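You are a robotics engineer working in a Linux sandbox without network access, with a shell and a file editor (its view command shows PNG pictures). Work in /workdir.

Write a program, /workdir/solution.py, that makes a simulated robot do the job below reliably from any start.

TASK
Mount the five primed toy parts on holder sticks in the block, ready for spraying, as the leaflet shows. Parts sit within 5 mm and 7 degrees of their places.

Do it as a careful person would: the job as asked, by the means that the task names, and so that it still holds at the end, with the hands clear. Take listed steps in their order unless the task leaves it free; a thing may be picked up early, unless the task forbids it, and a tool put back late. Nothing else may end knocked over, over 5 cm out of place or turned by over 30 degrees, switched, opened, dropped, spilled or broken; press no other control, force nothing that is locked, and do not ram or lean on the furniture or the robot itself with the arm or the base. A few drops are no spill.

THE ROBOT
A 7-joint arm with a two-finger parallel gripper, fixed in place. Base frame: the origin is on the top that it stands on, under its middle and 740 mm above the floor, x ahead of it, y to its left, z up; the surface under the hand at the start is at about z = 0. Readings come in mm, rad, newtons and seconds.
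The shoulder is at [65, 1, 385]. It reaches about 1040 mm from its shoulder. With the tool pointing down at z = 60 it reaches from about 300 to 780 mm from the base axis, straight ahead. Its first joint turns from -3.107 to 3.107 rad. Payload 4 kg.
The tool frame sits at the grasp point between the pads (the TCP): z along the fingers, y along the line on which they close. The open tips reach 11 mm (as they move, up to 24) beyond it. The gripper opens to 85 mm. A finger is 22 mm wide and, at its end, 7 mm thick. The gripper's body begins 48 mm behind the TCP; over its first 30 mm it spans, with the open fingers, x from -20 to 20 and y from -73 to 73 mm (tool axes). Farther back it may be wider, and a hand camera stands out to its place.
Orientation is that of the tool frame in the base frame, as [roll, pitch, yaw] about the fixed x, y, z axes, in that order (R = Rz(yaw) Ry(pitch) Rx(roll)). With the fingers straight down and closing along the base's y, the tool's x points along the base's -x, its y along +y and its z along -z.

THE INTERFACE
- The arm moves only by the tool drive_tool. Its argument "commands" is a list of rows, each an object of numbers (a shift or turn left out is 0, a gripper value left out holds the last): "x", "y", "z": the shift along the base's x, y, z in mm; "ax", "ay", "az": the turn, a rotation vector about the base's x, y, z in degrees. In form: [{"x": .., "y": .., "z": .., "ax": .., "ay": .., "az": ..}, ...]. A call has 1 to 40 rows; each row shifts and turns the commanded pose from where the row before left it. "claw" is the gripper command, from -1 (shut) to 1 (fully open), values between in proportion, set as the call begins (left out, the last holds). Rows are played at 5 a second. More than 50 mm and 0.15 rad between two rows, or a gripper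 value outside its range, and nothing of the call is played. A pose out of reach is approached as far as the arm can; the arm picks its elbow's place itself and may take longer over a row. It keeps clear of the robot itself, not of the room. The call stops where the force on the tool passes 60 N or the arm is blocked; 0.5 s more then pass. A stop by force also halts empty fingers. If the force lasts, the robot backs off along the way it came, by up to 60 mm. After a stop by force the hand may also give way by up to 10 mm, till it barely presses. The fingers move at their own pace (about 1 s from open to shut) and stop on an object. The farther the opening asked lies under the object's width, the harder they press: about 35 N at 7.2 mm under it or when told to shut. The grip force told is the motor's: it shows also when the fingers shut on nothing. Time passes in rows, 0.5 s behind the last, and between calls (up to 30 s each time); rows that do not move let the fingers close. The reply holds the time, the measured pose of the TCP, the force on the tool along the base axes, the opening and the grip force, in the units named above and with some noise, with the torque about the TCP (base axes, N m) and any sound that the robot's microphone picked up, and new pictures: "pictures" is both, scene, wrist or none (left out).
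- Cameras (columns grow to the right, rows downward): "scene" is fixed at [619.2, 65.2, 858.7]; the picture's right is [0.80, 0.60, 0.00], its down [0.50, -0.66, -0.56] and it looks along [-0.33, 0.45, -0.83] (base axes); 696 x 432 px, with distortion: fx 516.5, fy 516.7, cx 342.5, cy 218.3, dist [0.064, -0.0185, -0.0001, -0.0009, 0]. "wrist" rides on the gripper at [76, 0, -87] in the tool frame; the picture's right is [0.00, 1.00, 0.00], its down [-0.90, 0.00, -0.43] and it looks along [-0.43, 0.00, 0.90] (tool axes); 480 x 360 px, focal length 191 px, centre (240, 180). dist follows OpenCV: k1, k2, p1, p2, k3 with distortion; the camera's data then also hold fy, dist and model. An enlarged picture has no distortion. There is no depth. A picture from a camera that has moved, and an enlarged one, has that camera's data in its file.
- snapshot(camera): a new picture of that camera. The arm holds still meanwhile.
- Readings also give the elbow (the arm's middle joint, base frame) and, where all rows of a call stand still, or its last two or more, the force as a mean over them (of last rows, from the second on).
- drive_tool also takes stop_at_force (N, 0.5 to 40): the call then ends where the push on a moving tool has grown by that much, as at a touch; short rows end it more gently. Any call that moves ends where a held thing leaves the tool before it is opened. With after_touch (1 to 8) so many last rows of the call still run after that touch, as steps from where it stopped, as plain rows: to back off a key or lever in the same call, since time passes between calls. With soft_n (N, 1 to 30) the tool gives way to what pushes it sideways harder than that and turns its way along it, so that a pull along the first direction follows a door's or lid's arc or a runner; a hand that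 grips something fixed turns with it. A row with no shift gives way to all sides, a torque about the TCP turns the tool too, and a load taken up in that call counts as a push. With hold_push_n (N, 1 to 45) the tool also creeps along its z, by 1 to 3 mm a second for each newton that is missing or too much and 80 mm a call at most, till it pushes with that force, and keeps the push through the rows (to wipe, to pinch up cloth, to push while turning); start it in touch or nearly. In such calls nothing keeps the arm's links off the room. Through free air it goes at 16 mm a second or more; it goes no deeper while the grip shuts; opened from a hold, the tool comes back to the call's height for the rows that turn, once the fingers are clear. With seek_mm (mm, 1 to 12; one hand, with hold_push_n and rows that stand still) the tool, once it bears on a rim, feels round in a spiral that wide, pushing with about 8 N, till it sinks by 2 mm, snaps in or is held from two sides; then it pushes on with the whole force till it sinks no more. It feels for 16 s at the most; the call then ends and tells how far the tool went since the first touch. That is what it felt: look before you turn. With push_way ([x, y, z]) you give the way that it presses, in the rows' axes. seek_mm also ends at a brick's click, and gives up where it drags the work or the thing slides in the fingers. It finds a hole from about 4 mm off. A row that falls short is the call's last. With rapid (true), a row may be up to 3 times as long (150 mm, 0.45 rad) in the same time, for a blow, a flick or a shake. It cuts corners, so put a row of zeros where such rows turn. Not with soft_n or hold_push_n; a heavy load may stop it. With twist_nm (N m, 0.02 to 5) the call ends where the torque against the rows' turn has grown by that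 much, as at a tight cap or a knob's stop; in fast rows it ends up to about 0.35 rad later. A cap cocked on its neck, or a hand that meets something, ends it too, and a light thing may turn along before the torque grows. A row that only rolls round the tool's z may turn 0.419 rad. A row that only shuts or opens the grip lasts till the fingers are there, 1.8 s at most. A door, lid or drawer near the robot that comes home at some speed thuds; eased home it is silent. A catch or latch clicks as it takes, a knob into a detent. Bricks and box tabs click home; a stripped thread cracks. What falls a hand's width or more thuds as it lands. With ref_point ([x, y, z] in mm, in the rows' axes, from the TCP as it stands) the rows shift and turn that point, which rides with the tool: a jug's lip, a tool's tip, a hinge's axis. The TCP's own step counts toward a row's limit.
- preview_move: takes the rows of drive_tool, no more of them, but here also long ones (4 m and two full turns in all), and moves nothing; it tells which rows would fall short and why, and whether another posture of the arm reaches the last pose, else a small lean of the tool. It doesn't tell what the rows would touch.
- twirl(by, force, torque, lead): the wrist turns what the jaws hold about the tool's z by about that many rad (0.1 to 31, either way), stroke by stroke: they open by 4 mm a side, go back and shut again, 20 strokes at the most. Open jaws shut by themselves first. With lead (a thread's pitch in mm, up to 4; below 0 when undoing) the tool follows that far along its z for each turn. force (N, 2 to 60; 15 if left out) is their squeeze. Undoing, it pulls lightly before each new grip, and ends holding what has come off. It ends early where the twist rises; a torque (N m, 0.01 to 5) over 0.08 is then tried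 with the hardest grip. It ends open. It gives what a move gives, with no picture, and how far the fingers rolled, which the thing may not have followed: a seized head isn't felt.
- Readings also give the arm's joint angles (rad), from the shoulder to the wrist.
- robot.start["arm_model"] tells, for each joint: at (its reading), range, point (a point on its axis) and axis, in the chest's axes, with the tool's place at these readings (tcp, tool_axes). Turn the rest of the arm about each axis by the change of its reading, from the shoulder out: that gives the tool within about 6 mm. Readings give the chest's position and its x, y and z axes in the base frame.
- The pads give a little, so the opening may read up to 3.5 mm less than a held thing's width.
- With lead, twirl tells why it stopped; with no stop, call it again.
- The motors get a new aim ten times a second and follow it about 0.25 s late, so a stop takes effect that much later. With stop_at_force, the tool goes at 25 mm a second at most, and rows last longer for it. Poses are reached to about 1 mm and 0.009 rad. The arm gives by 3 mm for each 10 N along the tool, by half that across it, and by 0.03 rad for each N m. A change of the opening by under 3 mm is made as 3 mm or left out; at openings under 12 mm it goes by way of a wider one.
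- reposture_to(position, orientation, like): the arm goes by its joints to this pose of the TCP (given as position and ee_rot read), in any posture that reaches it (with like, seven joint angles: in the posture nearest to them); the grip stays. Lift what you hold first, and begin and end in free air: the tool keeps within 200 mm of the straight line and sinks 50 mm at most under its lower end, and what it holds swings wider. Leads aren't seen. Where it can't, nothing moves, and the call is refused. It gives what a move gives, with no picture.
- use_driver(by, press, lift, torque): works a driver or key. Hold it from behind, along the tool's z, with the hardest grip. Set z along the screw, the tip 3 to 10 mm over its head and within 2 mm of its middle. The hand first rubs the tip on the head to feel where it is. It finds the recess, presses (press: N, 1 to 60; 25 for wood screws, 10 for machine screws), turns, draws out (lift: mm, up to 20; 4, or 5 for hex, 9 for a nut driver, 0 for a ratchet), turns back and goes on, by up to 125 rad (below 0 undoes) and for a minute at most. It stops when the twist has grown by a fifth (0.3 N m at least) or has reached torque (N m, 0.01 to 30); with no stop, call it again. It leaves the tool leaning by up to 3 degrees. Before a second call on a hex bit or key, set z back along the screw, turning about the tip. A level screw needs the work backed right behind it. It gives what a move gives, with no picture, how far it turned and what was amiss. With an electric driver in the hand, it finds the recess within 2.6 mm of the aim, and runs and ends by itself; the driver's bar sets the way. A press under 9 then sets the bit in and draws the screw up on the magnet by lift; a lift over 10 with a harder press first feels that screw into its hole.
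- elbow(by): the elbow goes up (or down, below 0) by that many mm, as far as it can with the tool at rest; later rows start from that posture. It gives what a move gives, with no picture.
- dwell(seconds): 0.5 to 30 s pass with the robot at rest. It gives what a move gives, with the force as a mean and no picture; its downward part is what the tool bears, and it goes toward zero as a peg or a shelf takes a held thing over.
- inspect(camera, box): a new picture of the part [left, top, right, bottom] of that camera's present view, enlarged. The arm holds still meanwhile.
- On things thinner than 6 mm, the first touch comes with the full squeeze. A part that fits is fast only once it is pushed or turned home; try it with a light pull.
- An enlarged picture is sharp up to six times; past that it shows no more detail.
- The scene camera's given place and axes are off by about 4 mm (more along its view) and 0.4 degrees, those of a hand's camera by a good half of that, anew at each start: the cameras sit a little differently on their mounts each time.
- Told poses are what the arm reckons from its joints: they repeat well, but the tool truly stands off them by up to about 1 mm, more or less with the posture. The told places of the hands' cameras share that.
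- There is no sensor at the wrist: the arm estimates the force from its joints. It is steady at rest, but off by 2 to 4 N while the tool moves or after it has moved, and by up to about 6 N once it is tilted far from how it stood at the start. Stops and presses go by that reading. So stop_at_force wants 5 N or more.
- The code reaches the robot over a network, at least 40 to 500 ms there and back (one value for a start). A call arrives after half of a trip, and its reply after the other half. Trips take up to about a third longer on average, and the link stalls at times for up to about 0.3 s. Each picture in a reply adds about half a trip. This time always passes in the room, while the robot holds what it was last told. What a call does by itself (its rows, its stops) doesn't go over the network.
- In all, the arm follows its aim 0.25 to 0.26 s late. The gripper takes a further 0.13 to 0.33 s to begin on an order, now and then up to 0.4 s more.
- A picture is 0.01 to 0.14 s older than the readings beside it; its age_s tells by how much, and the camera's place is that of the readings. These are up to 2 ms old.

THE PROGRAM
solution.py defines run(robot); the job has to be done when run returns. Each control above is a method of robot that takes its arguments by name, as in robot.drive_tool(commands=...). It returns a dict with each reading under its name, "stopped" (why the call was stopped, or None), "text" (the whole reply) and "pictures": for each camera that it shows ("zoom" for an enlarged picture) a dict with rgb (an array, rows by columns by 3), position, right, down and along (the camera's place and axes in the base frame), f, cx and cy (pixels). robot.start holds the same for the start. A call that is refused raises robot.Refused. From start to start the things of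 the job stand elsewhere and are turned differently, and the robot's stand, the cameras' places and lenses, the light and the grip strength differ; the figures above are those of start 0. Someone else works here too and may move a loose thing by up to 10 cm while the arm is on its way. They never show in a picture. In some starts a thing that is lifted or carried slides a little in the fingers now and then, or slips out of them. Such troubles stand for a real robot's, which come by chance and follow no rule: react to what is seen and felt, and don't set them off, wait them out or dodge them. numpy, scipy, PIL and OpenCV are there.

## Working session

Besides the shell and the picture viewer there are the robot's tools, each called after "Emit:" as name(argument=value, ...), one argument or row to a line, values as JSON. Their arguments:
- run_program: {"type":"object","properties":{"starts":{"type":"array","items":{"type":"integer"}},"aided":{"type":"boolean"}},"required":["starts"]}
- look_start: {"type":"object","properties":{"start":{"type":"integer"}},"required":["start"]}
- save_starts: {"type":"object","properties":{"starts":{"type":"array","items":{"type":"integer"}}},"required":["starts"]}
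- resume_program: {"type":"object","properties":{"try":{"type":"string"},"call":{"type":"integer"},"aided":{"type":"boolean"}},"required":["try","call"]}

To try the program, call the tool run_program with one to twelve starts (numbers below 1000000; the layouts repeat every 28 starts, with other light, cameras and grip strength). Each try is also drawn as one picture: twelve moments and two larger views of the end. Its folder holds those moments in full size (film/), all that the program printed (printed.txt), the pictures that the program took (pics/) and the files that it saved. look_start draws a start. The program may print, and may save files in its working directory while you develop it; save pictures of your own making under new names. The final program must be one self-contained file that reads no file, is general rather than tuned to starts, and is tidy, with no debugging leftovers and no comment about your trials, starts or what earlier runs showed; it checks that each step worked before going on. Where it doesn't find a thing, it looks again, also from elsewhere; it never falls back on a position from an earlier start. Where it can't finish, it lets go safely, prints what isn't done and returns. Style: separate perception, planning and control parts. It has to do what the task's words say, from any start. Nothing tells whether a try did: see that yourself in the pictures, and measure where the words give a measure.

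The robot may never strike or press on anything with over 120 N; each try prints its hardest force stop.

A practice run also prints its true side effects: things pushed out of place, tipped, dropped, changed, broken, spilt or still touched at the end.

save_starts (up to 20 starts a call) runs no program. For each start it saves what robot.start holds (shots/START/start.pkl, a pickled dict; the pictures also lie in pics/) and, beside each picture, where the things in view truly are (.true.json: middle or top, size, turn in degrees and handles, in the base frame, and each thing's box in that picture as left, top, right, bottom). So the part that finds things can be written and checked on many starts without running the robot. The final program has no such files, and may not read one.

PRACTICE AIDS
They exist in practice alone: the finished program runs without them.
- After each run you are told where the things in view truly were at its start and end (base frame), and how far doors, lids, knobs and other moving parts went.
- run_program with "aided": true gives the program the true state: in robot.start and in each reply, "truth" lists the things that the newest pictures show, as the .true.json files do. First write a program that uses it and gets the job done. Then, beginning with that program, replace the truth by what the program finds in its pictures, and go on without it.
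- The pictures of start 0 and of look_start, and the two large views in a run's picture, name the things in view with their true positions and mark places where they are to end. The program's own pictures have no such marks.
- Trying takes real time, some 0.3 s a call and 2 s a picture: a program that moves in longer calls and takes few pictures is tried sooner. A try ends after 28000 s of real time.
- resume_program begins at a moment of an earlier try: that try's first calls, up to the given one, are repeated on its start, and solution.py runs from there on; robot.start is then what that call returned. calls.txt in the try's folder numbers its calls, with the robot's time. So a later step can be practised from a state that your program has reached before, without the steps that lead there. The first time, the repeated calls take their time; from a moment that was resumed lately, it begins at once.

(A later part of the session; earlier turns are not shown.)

```bash
cd /workdir && cat src/5_job.py
```

```text
# ======================================================================================================================
# The job
# ======================================================================================================================

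class Job:
    MOST_TROUBLES, MOST_TRIPS, MOST_PUSHES = 16, 70, 10
    CERTAIN, CLEAR, SEEN, FAINT = 0.52, 0.39, 0.3, 0.22  # how well a thing's outline is matched
    WELL_SEATED, SEATED = (3.3, 4.5), (5.0, 7.0)  # how far (mm, degrees) a thing should be, and may be, off its place
    PROBES = (0, 0), (1.5, 0), (-1.5, 0), (0, 1.5), (0, -1.5)  # aims round a mouth: along the pads and across them

    def __init__(self, robot):
        self.robot = robot
        self.arm = Arm(robot)
        self.eyes = Eyes(robot, self.arm)
        self.planner = Planner(self.arm.kinematics, self.eyes.lens(self.eyes.scene))
        self.world = None
        self.held = None  # in the tool's frame
        self.in_doubt = False  # of how the held thing lies in the fingers
        self.is_due = True  # whether the held thing is to be mounted, and not only to be put aside
        self.calibrated = False
        self.lost = 0  # how many things the last search didn't find
        self.suspects = []  # finds that have led to nothing
        self.false_alarms = 0
        self.deliveries = 0  # how often the held thing has been on its way
        self.mountings = Counter()  # how often each seat has been filled

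    def run(self):
        troubles = trips = 0
        surveyed = current = False
        while troubles < self.MOST_TROUBLES and trips < self.MOST_TRIPS:
            try:
                if not current:
                    self.survey()
                    surveyed = current = True
                if self.held or self.open_steps():
                    trips, surveyed = trips + 1, False
                    current = self.deliver() if self.held else self.take_on_next()
                elif surveyed:
                    break
                else:
                    current = False
            except (Trouble, self.robot.Refused) as trouble:
                print("Trouble:", trouble)
                troubles, current = troubles + 1, False
        self.wind_up()

    def open_steps(self):
        """The kinds that wait to be mounted and are at hand, in the leaflet's order."""
        at_hand = {thing.kind for thing in self.world.loose}
        return [kind for kind in KIT if kind in at_hand and self.world.free_holes(kind)]

    def take_on_next(self):
        """Begins the first open step: fetches a thing for it or, where none can be gripped, one that lies in the way,
        or else pushes one free. Returns whether all places are still known."""
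        world = self.world
        for kind in self.open_steps():
            wanted = [thing for thing in world.loose if thing.kind is kind]
            in_the_way = [thing for thing in world.loose
                          if thing.kind is not kind and min(gap_between(thing, other) for other in wanted) < 25]
            for things, self.is_due in ((wanted, True), (in_the_way, False)):
                grasp = self.planner.choose_grasp(world, things, self.arm.angles, self.is_due)
                if grasp:
                    self.fetch(grasp)
                    return True
            for thing in wanted if len(self.planner.pushed) < self.MOST_PUSHES else []:
                push = self.planner.choose_push(world, thing, self.arm.angles)
                if push:
                    self.nudge(push)
                    return False
            self.suspects += wanted
        raise Trouble("none of the things that are left can be gripped")

    def wind_up(self):
        """Leaves the hand empty and clear, and tells what isn't done."""
        for _ in range(8):
            try:
                if not self.held:
                    self.rise_to(300)
                    break
                self.is_due = False
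                self.deliver()
            except (Trouble, self.robot.Refused) as trouble:
                print("Trouble:", trouble)
        done = Counter(kind for kind, _ in self.world.mounted) if self.world else Counter()
        left = [f"{count} x {kind.name}" for kind, count in (Counter(KIT) - done).items()]
        print("Not mounted: " + ", ".join(left) if left else "All five parts are mounted.")

    # Moving

    def check_grip(self):
        if self.held and self.arm.opening < 0.6 * self.held.kind.width:
            name, self.held = self.held.kind.name, None
            raise Trouble(f"the {name} has left the fingers")

    def check_move(self, arrived):
        self.check_grip()
        if not arrived:
            raise Trouble(f"a move fell short ({self.arm.stopped})")

    def rise_to(self, height):
        if self.arm.pose[2, 3] < height:
            self.arm.glide(shifted(self.arm.pose, UP * (height - self.arm.pose[2, 3])), pace=40)

    def travel(self, stance):
        """Brings the tool to a stance's hover."""
        if not stance:
            raise Trouble("no pose of the arm is free for the next step")
        space = Space(self.world, ground=UNDER_PART_HEIGHT)  # loose things may have been moved into the way
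        route = self.planner.route(space, self.arm.angles, stance.angles, self.arm.opening, self.held)
        self.planner.shunned.append(stance.pose)
        if not route:
            self.rise_to(self.arm.pose[2, 3] + 60)
            raise Trouble("no free way to the next pose")
        for angles in route:
            self.check_move(self.arm.swing(angles))
        self.planner.shunned.pop()

    def let_go(self):
        """Opens the fingers round the held thing, which now stands by itself, and draws back."""
        arm = self.arm
        arm.open_to(open_width(self.held.kind))
        self.held = None
        self.check_move(arm.glide(self.planner.way_out(Space(self.world), arm.pose, arm.angles, arm.opening)))

    # Looking

    def carried_thing(self):
        return Thing(self.held.kind, self.arm.pose @ self.held.pose)

    def in_sight(self):
        return self.world.things + ([self.carried_thing()] if self.held else [])

    def missing(self, *kinds):
        return sum(KIT[kind] for kind in kinds) - sum(thing.kind in kinds for thing in self.in_sight())

    def blinded(self, views, things=()):
        for view in views:
            view.add_blinds([thing.solid.grown(-1) for thing in (self.world.block, self.world.leaflet, *things)])
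        return views

    def look_at(self, points, margin=15.0):
        return self.blinded([self.eyes.look(camera, points, margin) for camera in (self.eyes.wrist, self.eyes.scene)])

    def look_from(self, target, distance, headings, slant=0):
        self.travel(self.planner.viewpoint(Space(self.world), target, distance, headings, slant, self.arm.angles))

    def look_over_board(self, target=(0, 0, 0), slant=0):
        """Takes the hand camera to where it overlooks a place, given in the board's frame."""
        board = self.world.board
        self.look_from(carried(board.pose, [target])[0], 450, yaw_of(board.pose) + np.array([0, np.pi]), slant)

    def look_aside(self, side):
        self.look_over_board((0, 220 * side, 60), 15)
        return self.eyes.look(self.eyes.wrist)

    def get_bearings(self):
        """Finds the board, the leaflet and the block, and learns from the block how the cameras truly sit."""
        self.rise_to(380)
        board = find_board([self.eyes.look(self.eyes.scene)])
        if board.match < self.SEEN:
            self.rise_to(self.arm.pose[2, 3] + 100)
            board = find_board([self.eyes.look(camera) for camera in (self.eyes.scene, self.eyes.wrist)])
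        if board.match < 0.5 * self.SEEN:
            raise Trouble("the board isn't in sight")
        level = pose_of(board.middle * [1, 1, 0] + UP * BOARD_TOP, yawed(yaw_of(board.pose)))
        world = self.world = World(Thing(BOARD, level))
        self.look_over_board()
        overview = [self.eyes.look(camera) for camera in (self.eyes.scene, self.eyes.wrist)]
        fit({world.board: ON_THE_LEVEL}, overview[1:], (15, 8, 4, 2))
        fit({world.board: FIXED, self.eyes.scene: SCENE_CAMERA_PLAY}, overview[:1], (15, 8, 4, 2))
        world.leaflet = find_leaflet(overview + [self.look_aside(side) for side in (-1, 1)], world.board)
        world.block = find_block(overview, world.board)
        scene = self.eyes.look(self.eyes.scene, world.block.solid.rim_points(300), 25)
        close, heading = [], np.arctan2(self.arm.pose[1, 1], self.arm.pose[0, 1])
        for turned, distance, slant in ((0, 230, 0), (2.0, 280, 30), (-2.0, 280, 30)):
            self.look_from(world.block.middle, distance, [heading + turned], slant)
            close.append(self.eyes.look(self.eyes.wrist, world.block.solid.rim_points(300), 25))
        world.block = sweep(BLOCK, [world.block.pose], grid(10, 2), close, 3)[0]
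        fit({world.block: ON_THE_LEVEL, self.eyes.wrist: HAND_CAMERA_PLAY}, close, (6, 4, 3, 2, 1, 1, 0.7))
        fit({world.board: ON_THE_LEVEL}, overview[1:], (4, 2))
        fit({world.block: FIXED, world.board: Play((2, 2, 0), (0, 0, 0.3)), self.eyes.scene: SCENE_CAMERA_PLAY},
            [overview[0], scene], (8, 5, 3, 2, 1, 1))
        if min(match_of(world.block, [view])[0] for view in close + [scene]) < self.SEEN:
            self.eyes.wrist.pose, self.eyes.scene.pose = np.eye(4), np.eye(4)
            raise Trouble("the pictures of the block don't agree")
        self.calibrated = True

    def survey(self):
        """Finds all things anew, and looks from further places while any is missing. Suspect finds come last."""
        if not self.calibrated:
            self.get_bearings()
        if not self.held:
            self.arm.open_to(max(self.arm.opening, 26))
        suspects = []
        for along, slant in ((0, 0), (200, 15), (-200, 15), (0, 30)):
            self.look_over_board((along, 0, 0), slant)
            self.take_stock(again=slant > 0)
            suspects += [thing for thing in self.world.loose if self.is_suspect(thing)]
            self.world.loose = [thing for thing in self.world.loose if thing not in suspects]
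            if self.missing(*KIT) <= self.lost:
                break
        for thing in suspects:
            self.admit(thing, [], self.FAINT)
        self.lost, self.suspects = self.missing(*KIT), []
        if self.lost:
            print("Not all things are in sight.")

    def is_suspect(self, thing):
        return any(other.kind is thing.kind and is_near(thing, other, 8, 180) for other in self.suspects)

    def take_stock(self, again):
        """Checks what was known, then seeks the rest. Looking again, it keeps hidden finds and takes fainter ones."""
        world, least = self.world, self.FAINT if again else self.SEEN
        tiles = [carried(world.board.pose, grid((150, 180), 30, (0, 40)) + [x, 0, 0]) for x in (-290, 0, 290)]
        views = [self.eyes.look(camera, tile) for tile in tiles for camera in (self.eyes.wrist, self.eyes.scene)]
        self.refind_slabs(views)
        former, world.loose = world.loose, []
        if self.mountings:
            self.check_seats()
        self.blinded(views, world.mounted.values())
        for thing in [thing for thing in former if not self.is_suspect(thing)]:
            found = follow(thing, views, former)
            if found.shown > 0.5 and is_near(found, thing, 4, 6):
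                self.admit(found, views, least)
            elif again and found.shown <= 0.5:
                self.admit(thing, [], least)
        put_off = []
        for thing, bonus in self.guesses(views):
            if thing.match + bonus > self.CERTAIN and not self.is_suspect(thing):
                self.admit(thing, views, least)
            else:
                put_off.append((thing.match + bonus - self.is_suspect(thing), thing))
        for _, thing in sorted(put_off, key=lambda guess: -guess[0]):
            self.admit(thing, views, least)
        for kind in STICKS:
            if again and self.missing(kind):
                close = self.look_at(world.block.solid.rim_points(300), 100)
                for stick in sticks_at_block(kind, close, world, self.in_sight()):
                    self.admit(stick, close, self.SEEN)
        lying = [thing for thing in world.loose if thing.kind in STICKS]
        if lying and world.rack is None:
            world.rack = find_rack(world.board, lying)
        world.loose = [racked(thing, views, world, self.in_sight()) for thing in world.loose]

    def refind_slabs(self, views):
        """Follows the board, which slides under a light push, and finds the block wherever it has got to."""
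        world = self.world
        board = best_fit([Thing(BOARD, world.board.pose)], views, (8, 4, 2, 1), others=self.in_sight())
        if board.match > self.SEEN:
            world.board = board
        block = best_fit([Thing(BLOCK, world.block.pose)], views, (3, 2, 1), others=self.in_sight())
        if block.match < self.SEEN:
            block = find_block(views, world.board, world.block)
        if block.match < 0.6 * self.SEEN:
            raise Trouble("the block isn't in sight")
        world.block = block

    def admit(self, thing, views, least):
        """Enters a find as a loose thing, if it matches well enough, has its room, and the kit has one left for it."""
        if (thing.match > least and self.missing(thing.kind) and not overlaps(thing, self.in_sight())
                and (thing.kind in PARTS or not views or is_stick_coloured(thing, views, self.world.board))):
            self.world.loose.append(thing)

    def guesses(self, views):
        """Guesses at things, each with a bonus on its match, for as long as such things are missing."""
        world = self.world
        for cork in cork_spots(views, world, self.in_sight()):
            if self.missing(*STICKS):
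                yield from identify_stick(cork, views, world, self.in_sight())
        for middle in round_spots(views, world, self.in_sight()) if self.missing(*PARTS) else []:
            kinds = [kind for kind in PARTS if self.missing(kind)]
            if kinds:
                close = self.blinded([self.eyes.look(self.eyes.scene, middle[None], 45)], world.mounted.values())
                white = whiteness(middle, views, world.board)
                yield identify_part(middle, close + views, world, kinds, white, self.in_sight()), 0

    def check_seats(self):
        """Looks at each seat that has been filled. What is hidden there keeps its entry."""
        world, capped = self.world, set()
        expected = {key: Thing(key[0], pose_of(world.seat(*key))) for key in self.mountings}
        world.mounted = {key: expected[key] for key in world.mounted}
        views = self.look_at(np.vstack([on_axis(thing, (25, thing.kind.length)) for thing in expected.values()]), 30)
        for key in sorted(expected, key=lambda key: key[0] in STICKS):
            kind, hole = key
            if key in capped:
                world.mounted[key] = expected[key]
                continue
            found = follow(expected[key], views, self.in_sight())
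            if found.shown < 0.3:
                is_there = key in world.mounted
            else:
                is_there = found.match > (self.FAINT if world.mounted.pop(key, None) else self.CLEAR)
                if is_there:
                    self.book(found, hole)
            if is_there:
                capped.add((HOLDER[kind], hole))

    def book(self, thing, hole):
        """Enters a thing that was seen at a seat as mounted, or as loose if it has to be mounted anew."""
        key = thing.kind, hole
        limits = self.WELL_SEATED if thing.kind in PARTS and self.mountings[key] < 3 else self.SEATED
        if is_near(thing, Thing(thing.kind, pose_of(self.world.seat(*key))), *limits):
            self.world.mounted[key] = thing
        else:
            print(f"A {thing.kind.name} sits askew.")
            self.world.loose.append(thing)

    def check_surroundings(self):
        """Raises trouble if something has been moved since it was last seen."""
        world, eyes = self.world, self.eyes
        views = self.blinded([eyes.look(eyes.wrist), eyes.look(eyes.scene, world.board.solid.rim_points(700))])
        gone = [thing for thing in world.loose + [world.block] if has_gone(thing, views, self.in_sight())]
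        if gone and self.false_alarms < 2:
            self.false_alarms += 1
            raise Trouble(f"a {gone[0].kind.name} isn't where it was")

    # Handling

    def fetch(self, grasp):
        """Picks a thing up, unless a closer look calls for a new plan."""
        world, arm = self.world, self.arm
        planned, stance, kind = grasp.thing, grasp.stance, grasp.thing.kind
        arm.open_to(grasp.opening)
        self.travel(stance)
        self.check_surroundings()
        views, others = self.look_at(planned.balls()[:, :3], 30), [t for t in world.things if t is not planned]
        thing = follow(planned, views, others)
        if kind in STICKS and abs(axis_of(thing.pose)[2]) < 0.5:
            thing = racked(resloped(thing, views, world, others), views, world, others)
        if kind in PARTS and thing.middle[2] < world.floor_at(thing.middle) + 30:
            thing = identify_part(thing.middle + axis_of(thing.pose), views, world, [kind], others=others)
        if thing.match < self.FAINT:
            self.planner.shunned.append(stance.pose)
            self.suspects.append(planned)
            raise Trouble(f"the {kind.name} isn't where it was")
        world.loose[world.loose.index(planned)] = thing
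        if not is_near(thing, planned, 5, 10):
            return
        target = self.planner.adjusted(world, grasp, thing)
        way_back = place_of(stance.hover) - place_of(stance.pose)
        self.check_move(arm.glide(shifted(target, way_back * 0.7)))
        arrived = arm.glide(target, pace=5, stop_at_force=12) and arm.settle(target)
        if arrived:
            in_hand = inverse(arm.pose) @ thing.pose
            arm.open_to(0)
        if not arrived or not -5 < arm.opening - kind.width < (2 if kind in STICKS else 8):
            self.planner.shunned.append(stance.pose)
            opening = arm.opening
            self.suspects += [thing] * (opening < 3)
            arm.open_to(max(grasp.opening, opening + 6))
            arm.glide(shifted(arm.pose, way_back))
            raise Trouble(f"the grip on the {kind.name} failed at an opening of {opening:.0f} mm")
        world.loose.remove(thing)
        self.held, self.deliveries = Thing(kind, in_hand), 0
        self.check_move(arm.glide(shifted(arm.pose, UP * 12), pace=6))
        self.check_move(arm.glide(shifted(arm.pose, self.planner.lift_off(world, self.held, arm.angles, way_back))))
        self.measure_held(self.look_at(self.carried_thing().balls()[:, :3], 45))

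    def nudge(self, push):
        """Pushes a thing along with the shut fingers, as far as it goes easily."""
        arm = self.arm
        arm.open_to(0)
        self.travel(push.stance)
        self.check_surroundings()
        if arm.glide(push.stance.pose, pace=5, stop_at_force=12):
            arm.glide(shifted(push.stance.pose, push.shift), pace=2, stop_at_force=8)
            arm.glide(shifted(arm.pose, -3 * unit(push.shift)))
        self.rise_to(push.stance.hover[2, 3])

    def measure_held(self, views):
        """Finds the held thing anew. The hand camera alone, which sees it end on, isn't trusted with a big change."""
        expected = self.carried_thing()
        thing = find_held(expected, self.arm.pose, views)
        is_credible = is_near(thing, expected, 8, 10) or is_borne_out(thing, views[1:], self.SEEN)
        self.in_doubt = is_refuted(thing, views) or not is_credible
        if thing.match > self.SEEN and not self.in_doubt:
            self.held.pose = inverse(self.arm.pose) @ thing.pose

    def examine_held(self):
        """Shows the held thing to the scene camera, to settle how it lies in the fingers."""
        stance = self.planner.showing(self.world, self.held, self.arm.angles)
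        self.travel(stance)
        self.planner.shunned.append(stance.pose)
        self.measure_held(self.look_at(self.carried_thing().balls()[:, :3], 60))

    def deliver(self):
        """Mounts the held thing, or sets it down for a better grip. Returns whether all places are still known."""
        self.deliveries += 1
        if self.in_doubt and self.deliveries <= 4:
            self.examine_held()
        may_mount = self.is_due and self.deliveries <= 3
        hole, stance = self.planner.delivery(self.world, self.held, self.arm.angles, may_mount)
        if hole is None:
            self.set_down(stance)
        else:
            self.mount(hole, stance)
        return hole is not None

    def aimed(self, place, axis=UP):
        """The tool pose nearest to the present one that puts the held thing's foot at a place."""
        thing = self.carried_thing().pose
        return pose_of(place, aligning(axis_of(thing), axis)) @ shifted(self.arm.pose, -place_of(thing))

    def set_down(self, stance):
        self.travel(stance)
        goal = stance.pose @ self.held.pose
        self.check_surroundings()
        self.measure_held(self.look_at(self.carried_thing().balls()[:, :3], 30))
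        if self.in_doubt and self.deliveries < 4:
            return
        target = self.aimed(place_of(goal), axis_of(goal))
        self.check_move(self.arm.glide(shifted(target, UP * 30)))
        self.arm.glide(target, pace=4, stop_at_force=12)
        self.check_grip()
        self.world.loose.append(self.carried_thing())
        self.let_go()

    def sight_seat(self, hole):
        """Measures the held thing and its seat in the same pictures. Returns the middle of the hole's or cork's top."""
        world, kind, arm = self.world, self.held.kind, self.arm
        key = HOLDER[kind], hole
        holder = Thing(key[0], world.mounted[key].pose) if kind in PARTS else None
        mouth = world.seat(kind, hole) + UP * (CORK_LENGTH if holder else HOLE_DEPTH)
        spots = np.vstack([self.carried_thing().balls()[:, :3], mouth, world.seat(*key) + UP * HOLE_DEPTH])
        views = self.look_at(spots, 45)
        views[1].camera = Camera("scene", self.eyes.scene.pose)
        self.measure_held(views)
        thing, block = self.carried_thing(), Thing(BLOCK, world.block.pose)
        plays = {thing: held_play(arm.pose), block: Play((2, 2, 0.7), (0.1, 0.1, 0.5)),
                 views[1].camera: Play((1, 1, 1), (0, 0, 0))}
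        others = [t for k, t in world.mounted.items() if k != key] + world.loose + [thing]
        if holder:
            plays[holder] = Play((1.5, 1.5, 0.7), (1, 1, 0))
            others.append(holder)
        fit(plays, views, (3, 2, 1, 0.7), others)
        seat = holder if holder and holder.shown > 0.2 else block
        if seat.shown > 0.2 and seat.match < self.FAINT:
            raise Trouble(f"the seat of the {kind.name} isn't where it was")
        self.held.pose = inverse(arm.pose) @ thing.pose
        if block.match >= self.FAINT:
            world.block = block
        if holder:
            world.mounted[key] = holder
            return carried(holder.pose, [UP * holder.kind.length])[0]
        return world.seat(kind, hole) + UP * HOLE_DEPTH

    def mount(self, hole, stance):
        """Brings the held thing onto its seat and lets go, unless it has slid so far that a new plan is needed."""
        world, kind, arm = self.world, self.held.kind, self.arm
        planned = self.held.pose
        gap = max((stance.pose @ planned)[2, 3] - world.seat(kind, hole)[2], 0) + 0.5

        def plan_holds():
            slid, turned = map(np.linalg.norm, pose_error(planned, self.held.pose))
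            seated = self.aimed(world.seat(kind, hole) + UP * gap)
            room = min(Space(world).hand_room(seated, open_width(kind), kind.width))
            return not self.in_doubt and slid < 20 and turned < 0.3 and room > 0

        self.travel(stance)
        self.check_surroundings()
        mouth = self.sight_seat(hole)
        for probe in self.PROBES[:1 + 2 * self.deliveries]:
            if plan_holds():
                self.check_move(arm.glide(self.aimed(mouth + UP * 8)))
                mouth = self.sight_seat(hole)
            if not plan_holds():
                self.rise_to(stance.hover[2, 3])
                return
            across = unit(arm.pose[:3, 1] * [1, 1, 0])
            self.check_move(arm.settle(self.aimed(mouth + UP * 3 + np.dot(probe, [np.cross(UP, across), across]))))
            start = arm.pose
            if self.push_home(mouth, world.seat(kind, hole) + UP * gap) and self.looks_seated(hole, gap):
                return self.leave_mounted(hole)
            self.rise_to(start[2, 3] + 5)
        self.planner.shunned.append(stance.pose)
        self.in_doubt = True
        self.rise_to(stance.hover[2, 3])
        raise Trouble(f"the {kind.name} doesn't go onto its seat")

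    def push_home(self, mouth, seat):
        """Lowers the held thing straight from over the mouth, then onto its seat. Returns whether it got there."""
        def over(point):
            return self.carried_thing().pose[2, 3] - point[2]

        arm = self.arm
        if arm.glide(shifted(arm.pose, -UP * (over(mouth) + 8)), pace=2, stop_at_force=16) and over(mouth) < -4.5:
            arm.glide(self.aimed(seat), pace=4, stop_at_force=30)
        self.check_grip()
        return over(seat) < 3

    def looks_seated(self, hole, gap):
        """Whether the pictures leave the held thing on its seat, and don't show it pushed aside in the fingers."""
        views = self.look_at(self.carried_thing().balls()[:, :3], 30)
        thing = find_held(self.carried_thing(), self.arm.pose, views)
        off = place_of(thing.pose) - self.world.seat(thing.kind, hole)
        return (np.linalg.norm(off[:2]) < 4 and off[2] < gap + 6 and degrees_between(axis_of(thing.pose), UP) < 8
                and not is_refuted(thing, views))

    def leave_mounted(self, hole):
        """Lets go of a seated thing and checks that it stays in its place."""
        world, kind = self.world, self.held.kind
        if kind in PARTS:
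            self.right_holder(hole)
        placed = Thing(kind, pose_of(world.seat(kind, hole)))
        self.mountings[kind, hole] += 1
        self.false_alarms = 0
        world.mounted[kind, hole] = placed
        self.let_go()
        thing = follow(placed, self.look_at(placed.balls()[:, :3], 30), world.things)
        if thing.match < self.FAINT:
            raise Trouble(f"the {kind.name} isn't seen on its seat")
        del world.mounted[kind, hole]
        self.book(thing, hole)

    def right_holder(self, hole):
        """A leaning stick has its foot at the wall of its hole: tilting it the other way brings the foot back."""
        holder = self.world.mounted[HOLDER[self.held.kind], hole]
        lean = axis_of(holder.pose) * [1, 1, 0]
        if np.linalg.norm(lean) > 0.018:
            upright = self.arm.pose
            self.arm.glide(shifted(upright, -unit(lean) * 0.018 * holder.kind.length), pace=1)
            self.arm.glide(upright, pace=1)
        self.check_grip()


def run(robot):
    Job(robot).run()
```

```bash
cd /workdir && cat src/4_control.py && cat src/1_model.py
```

```text
# ======================================================================================================================
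# Control
# ======================================================================================================================

class Trouble(Exception):
    """A step didn't work out."""


class Arm:
    """Moves the arm and the fingers, and keeps their latest readings."""

    def __init__(self, robot):
        self.robot = robot
        self.kinematics = Kinematics(robot.start)
        self.read(robot.start)

    def read(self, reply):
        self.pose = pose_of(reply["position"], Rotation.from_euler("xyz", reply["ee_rot"]).as_matrix())
        self.angles = np.array(reply["joint angles"])
        self.opening, self.stopped, self.force = reply["opening"], reply["stopped"], np.linalg.norm(reply["force"])

    def glide(self, target, pace=20.0, **options):
        """Goes straight to a pose nearby, by `pace` mm a row. Returns whether nothing stopped it."""
        shift, rotation = pose_error(self.pose, target)
        count = int(min(max(np.linalg.norm(shift) / pace, np.linalg.norm(rotation) / 0.08) + 1, 38))
        row = dict(zip(("x", "y", "z", "ax", "ay", "az"), map(float, np.r_[shift, np.degrees(rotation)] / count)))
        self.read(self.robot.drive_tool(commands=[row] * count + [{"x": 0.0}], **options))
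        return not self.stopped

    def settle(self, target):
        """Goes to a pose nearby and corrects what is left, but not against a touch. Returns whether it got there."""
        for _ in range(3):
            if self.force > 10 or not self.glide(target):
                return False
            shift, rotation = map(np.linalg.norm, pose_error(self.pose, target))
            if shift < 0.4 and rotation < 0.006:
                break
        return shift < 1.5 and rotation < 0.025

    def swing(self, angles, splits=2):
        """Moves the joints straight to the angles: in halves if that is refused, and by rows where a short piece is.
        Returns whether it got there."""
        pose = self.kinematics.forward(angles)[0]
        try:
            self.read(self.robot.reposture_to(position=place_of(pose).tolist(), like=angles.tolist(),
                                              orientation=Rotation.from_matrix(pose[:3, :3]).as_euler("xyz").tolist()))
        except self.robot.Refused:
            if not splits:
                return self.glide(pose) and abs(self.angles - angles).max() < 0.6
            return self.swing((self.angles + angles) / 2, splits - 1) and self.swing(angles, splits - 1)
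        return not self.stopped

    def open_to(self, width):
        self.read(self.robot.drive_tool(commands=[{"x": 0.0}], claw=float(np.clip(width / 42.5 - 1, -1, 1))))

    def solids(self):
        """The hand and the arm as boxes."""
        fingers, rest = hand_boxes(self.opening)
        boxes = [b.grown(1.5).moved(self.pose) for b in fingers + rest + [HAND_CAMERA_BOX]]
        joints = [self.kinematics.shoulder, *self.kinematics.links(self.angles)[1:]]
        for a, b in zip(joints, joints[1:]):
            frame = pose_of(a, aligning(UP, unit(b - a)))
            boxes.append(box((-55, 55), (-55, 55), (-45, np.linalg.norm(b - a) + 45), frame))
        return boxes + [ARM_BASE]


class Eyes:
    """Takes pictures with the two cameras."""

    def __init__(self, robot, arm):
        self.robot, self.arm = robot, arm
        self.scene, self.wrist = Camera("scene"), Camera("wrist")
        self.wrist_mount = inverse(arm.pose) @ self.lens(self.wrist, as_at_start=True).told

    def lens(self, camera, as_at_start=False):
        lens = Lens(self.robot.start["pictures"][camera.name], camera, self.arm.solids())
        if camera is self.wrist and not as_at_start:
            lens.told = self.arm.pose @ self.wrist_mount
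        return lens

    def look(self, camera, points=None, margin=15.0):
        """A new picture, enlarged to show the points and some mm round them."""
        lens = self.lens(camera)
        if points is not None:
            pixels, rim = lens.project(points), margin / lens.pixel_size(points)[:, None]
            low, high = np.clip([(pixels - rim).min(0), (pixels + rim).max(0)], 0, lens.size)
            size = lens.size * max(((high - low) / lens.size).max(), 1 / 6)
            if size[0] < 0.93 * lens.size[0]:
                corner = np.clip((low + high - size) / 2, 0, lens.size - size)
                window = np.round([*corner, *corner + size]).astype(int).tolist()
                return View(self.robot.inspect(camera=camera.name, box=window)["pictures"]["zoom"], camera, lens.blinds)
        return View(self.robot.snapshot(camera=camera.name)["pictures"][camera.name], camera, lens.blinds)
"""Mounts five primed toy parts on holder sticks in the block, in the leaflet's order.

The parts of this file: geometry (what the things look like), perception (where they are), planning (how the arm
gets there), control (moving it) and the job itself. Lengths are in mm, poses are 4 x 4 matrices in the base frame.
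"""
from collections import Counter
from dataclasses import dataclass, field
from functools import lru_cache
from itertools import accumulate, product

import cv2
import numpy as np
from scipy.sparse.csgraph import dijkstra
from scipy.spatial import KDTree
from scipy.spatial.transform import Rotation

# ======================================================================================================================
# Geometry
# ======================================================================================================================

UP = np.array([0.0, 0.0, 1.0])


def first(items):
    return next(iter(items), None)


def unit(v):
    return v / np.maximum(np.linalg.norm(v, axis=-1, keepdims=True), 1e-9)


def dot(a, b):
    return np.einsum("...i,...i->...", a, b)


def turn(vector):
    """Rotation matrices of rotation vectors."""
    vector = np.array(vector, float)
    return Rotation.from_rotvec(vector.reshape(-1, 3)).as_matrix().reshape(vector.shape[:-1] + (3, 3))


def yawed(angle):
    return turn(np.multiply.outer(angle, UP))


def pitched(angle):
    return turn(np.multiply.outer(angle, [0.0, 1.0, 0.0]))


def aligning(a, b):
    """The smallest rotation that takes direction a to direction b."""
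    axis = np.cross(a, b) + 1e-7 * np.cross(a, [0.6, 0.8, 0.0])
    return turn(unit(axis) * np.arccos(np.clip(dot(a, b), -1, 1))[..., None])


def degrees_between(a, b):
    return np.degrees(np.arccos(np.clip(dot(a, b), -1, 1)))


def pose_of(place=(0, 0, 0), rotation=np.eye(3)):
    place, rotation = np.asarray(place, float), np.asarray(rotation, float)
    pose = np.zeros(np.broadcast_shapes(place.shape[:-1], rotation.shape[:-2]) + (4, 4))
    pose[..., :3, :3], pose[..., :3, 3], pose[..., 3, 3] = rotation, place, 1
    return pose


def place_of(pose):
    return pose[..., :3, 3]


def axis_of(pose):
    return pose[..., :3, 2]


def yaw_of(pose):
    return np.arctan2(pose[1, 0], pose[0, 0])


def shifted(pose, by):
    return pose_of(place_of(pose) + by, pose[..., :3, :3])


def inverse(pose):
    back = np.swapaxes(pose[..., :3, :3], -1, -2)
    return pose_of(-np.einsum("...ij,...j->...i", back, place_of(pose)), back)


def carried(pose, points):
    """Points (n, 3) of a frame in the frame's parent, for one pose or a stack of them."""
    return np.asarray(points) @ np.swapaxes(pose[..., :3, :3], -1, -2) + place_of(pose)[..., None, :]


def pose_error(pose, target):
    """The shift and the rotation vector that lead from one pose to another."""
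    return place_of(target) - place_of(pose), Rotation.from_matrix(target[:3, :3] @ pose[:3, :3].T).as_rotvec()


def circle(radius, centre, count):
    """Points and tangents of a level circle."""
    angle = np.arange(count) * 2 * np.pi / count
    spokes = np.c_[np.cos(angle), np.sin(angle), 0 * angle]
    return spokes * radius + centre, np.cross(UP, spokes)


@dataclass
class Box:
    frame: np.ndarray
    low: tuple
    high: tuple

    def moved(self, pose):
        return Box(pose @ self.frame, self.low, self.high)

    def grown(self, by):
        return Box(self.frame, np.subtract(self.low, by), np.add(self.high, by))

    def distance(self, points):
        """Signed distance of points from the box."""
        local = (points - place_of(self.frame)) @ self.frame[:3, :3]
        beyond = np.maximum(self.low - local, local - self.high)
        return np.linalg.norm(np.maximum(beyond, 0), axis=-1) + np.minimum(beyond.max(-1), 0)

    def nearest_point(self, point):
        return carried(self.frame, np.clip(carried(inverse(self.frame), [point]), self.low, self.high))[0]

    def entry(self, origin, rays):
        """How far along each ray the box begins; infinite where the ray misses it."""
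        start = (origin - place_of(self.frame)) @ self.frame[:3, :3]
        rays = rays @ self.frame[:3, :3] + 1e-9
        a, b = (self.low - start) / rays, (self.high - start) / rays
        near, far = np.minimum(a, b).max(-1), np.maximum(a, b).min(-1)
        return np.where((near < far) & (near > 0), near, np.inf)

    def rim_points(self, pitch):
        """Points along the twelve edges."""
        ticks = [np.linspace(a, b, int((b - a) / pitch) + 2) for a, b in zip(self.low, self.high)]
        points = np.array(list(product(*ticks)))
        on_faces = (np.isclose(points, self.low) | np.isclose(points, self.high)).sum(1)
        return carried(self.frame, points[on_faces >= 2])


def box(x, y, z, frame=np.eye(4)):
    return Box(frame, *np.array([sorted(x), sorted(y), sorted(z)], float).T)


class Lathe:
    """A turned thing. Its frame lies in the middle of its foot, with z along its axis."""

    def __init__(self, name, profile, marks, waist, balls, lying_tilt, solid=None):
        self.name = name
        self.profile = np.array(profile, float)  # (radius, height), from the foot to the top
        self.marks = marks  # circles that show on an end face: (radius, height, the way the face looks)
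        self.waist = waist  # the height at which it is gripped or rests when it lies
        self.balls = np.array(balls, float)  # (height, radius) of balls that cover it
        self.lying_tilt = np.radians(lying_tilt)
        self.length = self.profile[-1, 1]
        self.width = 2 * self.radius_at(waist)
        self.solid = solid  # a box that is about as good as the thing at hiding others
        self.unmarked = Lathe(name, profile, [], waist, balls, lying_tilt) if marks else self

    def radius_at(self, height):
        return np.interp(height, self.profile[:, 1], self.profile[:, 0], left=0, right=0)

    def depth_under(self, axis):
        """How far the thing reaches below its frame when its axis points that way."""
        rise = axis[..., 2:]
        return (self.profile[:, 0] * np.sqrt(np.maximum(1 - rise ** 2, 0)) - self.profile[:, 1] * rise).max(-1)


def holder_stick(name, length):
    rod = length - 20
    profile = [(2.3, 0), (4, 2), (4, rod), (9, rod), (9, rod + 3), (7, rod + 3), (7, rod + 15), (4.7, length)]
    balls = [(h, 4.3) for h in np.arange(3, rod, 4)] + [(rod + 2, 9.2), (rod + 8, 7.5), (rod + 14, 7.5)]
    cork = box((-8, 8), (-8, 8), (rod, length))
    return Lathe(name, profile, [(4.7, length, 1)], rod - 25, balls, 90 - np.degrees(5 / rod), cork)


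LONG = holder_stick("long stick", 120)
SHORT = holder_stick("short stick", 82)
HEAD = Lathe(
    "head",
    [(12.5, 0), (15.0, 1.3), (17.2, 3), (19.1, 5), (20.3, 7), (21.2, 9), (21.9, 11), (22.3, 13), (22.5, 16), (21.8, 19),
     (20.5, 22), (19.0, 25), (17.0, 28), (14.3, 31), (11.8, 33), (9.4, 35), (7.2, 37), (4.6, 40), (2.1, 44)],
    [(7.3, 0, -1), (2.1, 44, 1)], 16, [(18, 22.5), (36, 9)], 112, box((-18, 18), (-18, 18), (1, 33)))
BODY = Lathe(
    "body",
    [(13.0, 0), (15.8, 1.7), (18.0, 4), (19.4, 7), (20.0, 10), (20.4, 14), (20.45, 18), (19.85, 22), (18.8, 26),
     (17.5, 30), (15.8, 34), (13.3, 38), (10.5, 41), (7.3, 43), (5.9, 44), (5.9, 45), (7.5, 48), (7.5, 49)],
    [(7.3, 0, -1), (7.5, 49, 1)], 17, [(16, 20.5), (28, 18), (44, 9)], 105, box((-16, 16), (-16, 16), (1, 40)))
BALL = Lathe("ball", [(21.5 * np.sin(a), 21.5 - 21.5 * np.cos(a)) for a in np.linspace(0.1, 3.04, 14)], [], 21.5, [], 0)
STICKS, PARTS = (LONG, SHORT), (HEAD, BODY)
KIT = {LONG: 3, SHORT: 2, BODY: 2, HEAD: 3}  # how many of each, in the leaflet's order
HOLDER = {LONG: LONG, SHORT: SHORT, HEAD: LONG, BODY: SHORT}
CORK_LENGTH = 17


class Slab:
    """A thing with flat faces, given by a box in its frame, and the holes in the box's top."""
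    waist = 0.0

    def __init__(self, name, solid, holes=(), top_only=False):
        self.name, self.solid, self.holes, self.top_only = name, solid, np.array(holes, float), top_only


BOARD_TOP = 12.0
LANE = 48.0  # the pitch of the sticks in their rack
RACK_HEIGHT, RACK_END = 13.0, -150.5  # in the rack's frame: where the sticks' axes and their feet lie
SADDLES = [(RACK_END - along, (lane - 2) * LANE + side, 7.5) for side in (-6, 6)  # as balls
           for lane, stick in enumerate((LONG, SHORT, LONG, SHORT, LONG)) for along in (10.5, stick.length - 25.5)]
SADDLE_RADIUS = 5.5
HOLE_RADIUS, HOLE_DEPTH = 4.4, 25.0
HOLES = {LONG: [(-70, 22, 0), (0, 22, 0), (70, 22, 0)], SHORT: [(-35, -22, 0), (35, -22, 0)]}
BOARD = Slab("board", box((-340, 340), (-145, 145), (-BOARD_TOP, 0)))
BLOCK = Slab("block", box((-105, 105), (-45, 45), (-40, 0)), HOLES[LONG] + HOLES[SHORT])
BLOCK_TOP = BOARD_TOP + 40
LEAFLET = Slab("leaflet", box((-210, 210), (0, 297), (-110, 0), pose_of((0, 0, 4), turn([np.radians(60), 0, 0]))),
               top_only=True)
WALL = box((580, 2000), (-2000, 2000), (-100, 2000))  # in the rack's frame: no room is counted on past the far end
MID_BOARD = box((-260, 260), (-35, 35), (0, 200))  # in the board's frame: loads keep near here, away from the edges
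TABLE = box((-3000, 3000), (-3000, 3000), (-100, 0))
UNDER_PART_HEIGHT = box((-3000, 3000), (-3000, 3000), (-100, 60))
UNDER_LEAFLET_HEIGHT = box((-3000, 3000), (-3000, 3000), (-100, 270))
STAND = [box((-100, 130), (-130, 230), (0, 108)), box((-120, -25), (125, 225), (0, 1200))]
ARM_BASE = box((8, 112), (-52, 52), (0, 450))


@dataclass(eq=False)
class Thing:
    kind: object
    pose: np.ndarray
    match: float = 0.0  # how well the pictures bear out its outline
    shown: float = 0.0  # how many whole views of it they add up to

    @property
    def middle(self):
        return place_of(self.pose) + axis_of(self.pose) * self.kind.waist

    @property
    def evidence(self):
        return self.shown * (self.match - 0.2)

    @property
    def solid(self):
        return self.kind.solid.moved(self.pose)

    def balls(self):
        return np.c_[place_of(self.pose) + np.outer(self.kind.balls[:, 0], axis_of(self.pose)), self.kind.balls[:, 1]]


def is_near(thing, other, distance, degrees):
    return (np.linalg.norm(thing.middle - other.middle) < distance
            and degrees_between(axis_of(thing.pose), axis_of(other.pose)) < degrees)


def balls_of(things):
    return np.vstack([np.zeros((0, 4))] + [thing.balls() for thing in things])


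def gap_between(thing, other):
    own, rest = thing.balls()[:, None], other.balls()
    return (np.linalg.norm(own[..., :3] - rest[:, :3], axis=-1) - own[..., 3] - rest[:, 3]).min()


def overlaps(thing, others):
    """Whether much of a thing lies where others are."""
    own, rest = thing.balls()[:, None], balls_of(others)
    gaps = np.linalg.norm(own[..., :3] - rest[:, :3], axis=-1) / (own[..., 3] + rest[:, 3])
    return (gaps < (1.1 if thing.kind in STICKS else 0.6)).any(1).mean() > 0.45


@dataclass
class World:
    """What is known of the workplace."""
    board: Thing
    leaflet: Thing = None
    block: Thing = None
    rack: np.ndarray = None  # in the board's frame
    loose: list = field(default_factory=list)
    mounted: dict = field(default_factory=dict)  # (kind, number of the hole) -> thing

    @property
    def things(self):
        return self.loose + list(self.mounted.values())

    def seat(self, kind, hole):
        """Where the foot of a thing belongs."""
        stick = HOLDER[kind]
        rise = 0 if kind is stick else stick.length - CORK_LENGTH
        return carried(self.block.pose, HOLES[stick])[hole] + UP * (rise - HOLE_DEPTH)

    def free_holes(self, kind):
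        """The holes that are ready for a thing of that kind, the farthest from the robot first."""
        holes = [hole for hole in range(KIT[kind])
                 if (kind, hole) not in self.mounted and (kind in STICKS or (HOLDER[kind], hole) in self.mounted)]
        return sorted(holes, key=lambda hole: -np.linalg.norm(self.seat(kind, hole)[:2]))

    def floor_at(self, points):
        """The height of the block under points, or of the board under or close by them, else that of the table."""
        flat = points * [1, 1, 0]
        return np.select([self.block.solid.distance(flat + UP * (BLOCK_TOP - 10)) < 1,
                          self.board.solid.distance(flat + UP * BOARD_TOP / 2) < 7], [BLOCK_TOP, BOARD_TOP], 0.0)


def finger_reach(opening):
    """How far the finger tips stand beyond the TCP."""
    return np.interp(opening, [0, 25, 40, 55, 70, 85], [24.5, 24.3, 23.0, 20.5, 16.5, 11.0])


def hand_boxes(opening, closing_to=None):
    """The fingers and the rest of the hand as boxes in the tool frame."""
    inner, tip = opening / 2, finger_reach(opening)
    end = tip if closing_to is None else finger_reach(closing_to)
    widest = max(66, inner + 31)
    fingers, rest = [], [
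        box((-20, 20), (-42, 42), (-100, -48)), box((-38, 38), (-38, 38), (-310, -98)),
        box((-56, -30), (-25, 25), (-121, -84)), box((30, 76), (-50, 50), (-170, -138))]
    for side in (-1, 1):
        fingers += [box((-11, 11), (side * inner, side * (inner + 7)), (tip - 38, end)),
                    box((-11, 11), (side * (inner + 7), side * (inner + 14)), (tip - 38, end - 6))]
        rest += [box((-14, 14), (side * inner, side * (inner + 31)), (tip - 58, tip - 38)),
                 box((-20, 20), (side * 8, side * (inner + 12)), (-80, tip - 58)),
                 box((-14, 14), (side * 20, side * (widest + inner + 31) / 2), (-50, tip - 58)),
                 box((-14, 14), (side * 20, side * widest), (-95, -50))]
    return fingers, rest


def cork_room(stick, poses):
    """For poses of a held stick in the tool frame: how far its collar and its cork keep from the fingers."""
    rims = np.vstack([circle(radius, height * UP, 20)[0] for radius, height in stick.profile[3:7]])
    tip = finger_reach(stick.width)
    return np.min([box((-11, 11), (side * stick.width / 2, side * 40), (tip - 58, tip)).distance(carried(poses, rims))
                   for side in (-1, 1)], (0, -1))


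def can_be_held(kind, poses):
    """For poses in the tool frame: whether a thing is between the pads, and no part of it in the fingers."""
    if kind in PARTS:
        return np.full(poses.shape[:-2], True)
    tip = finger_reach(kind.width)
    rod = carried(poses, np.outer(np.arange(0, kind.length - 20, 5), UP))
    return (box((-11, 11), (-4, 4), (tip - 38, tip)).distance(rod).min(-1) < 3) & (cork_room(kind, poses) > -2.5)


HAND_CAMERA_BOX = box((30, 97), (-14, 14), (-126, -84))
HAND_CAMERA = pose_of((76, 0, -87), np.array([[0, 1, 0], [-0.9026, 0, -0.4305], [-0.4305, 0, 0.9026]]).T)
SIGHT_PAST_FINGERS = HAND_CAMERA @ pose_of(rotation=turn([np.radians(13), 0, 0]))
```

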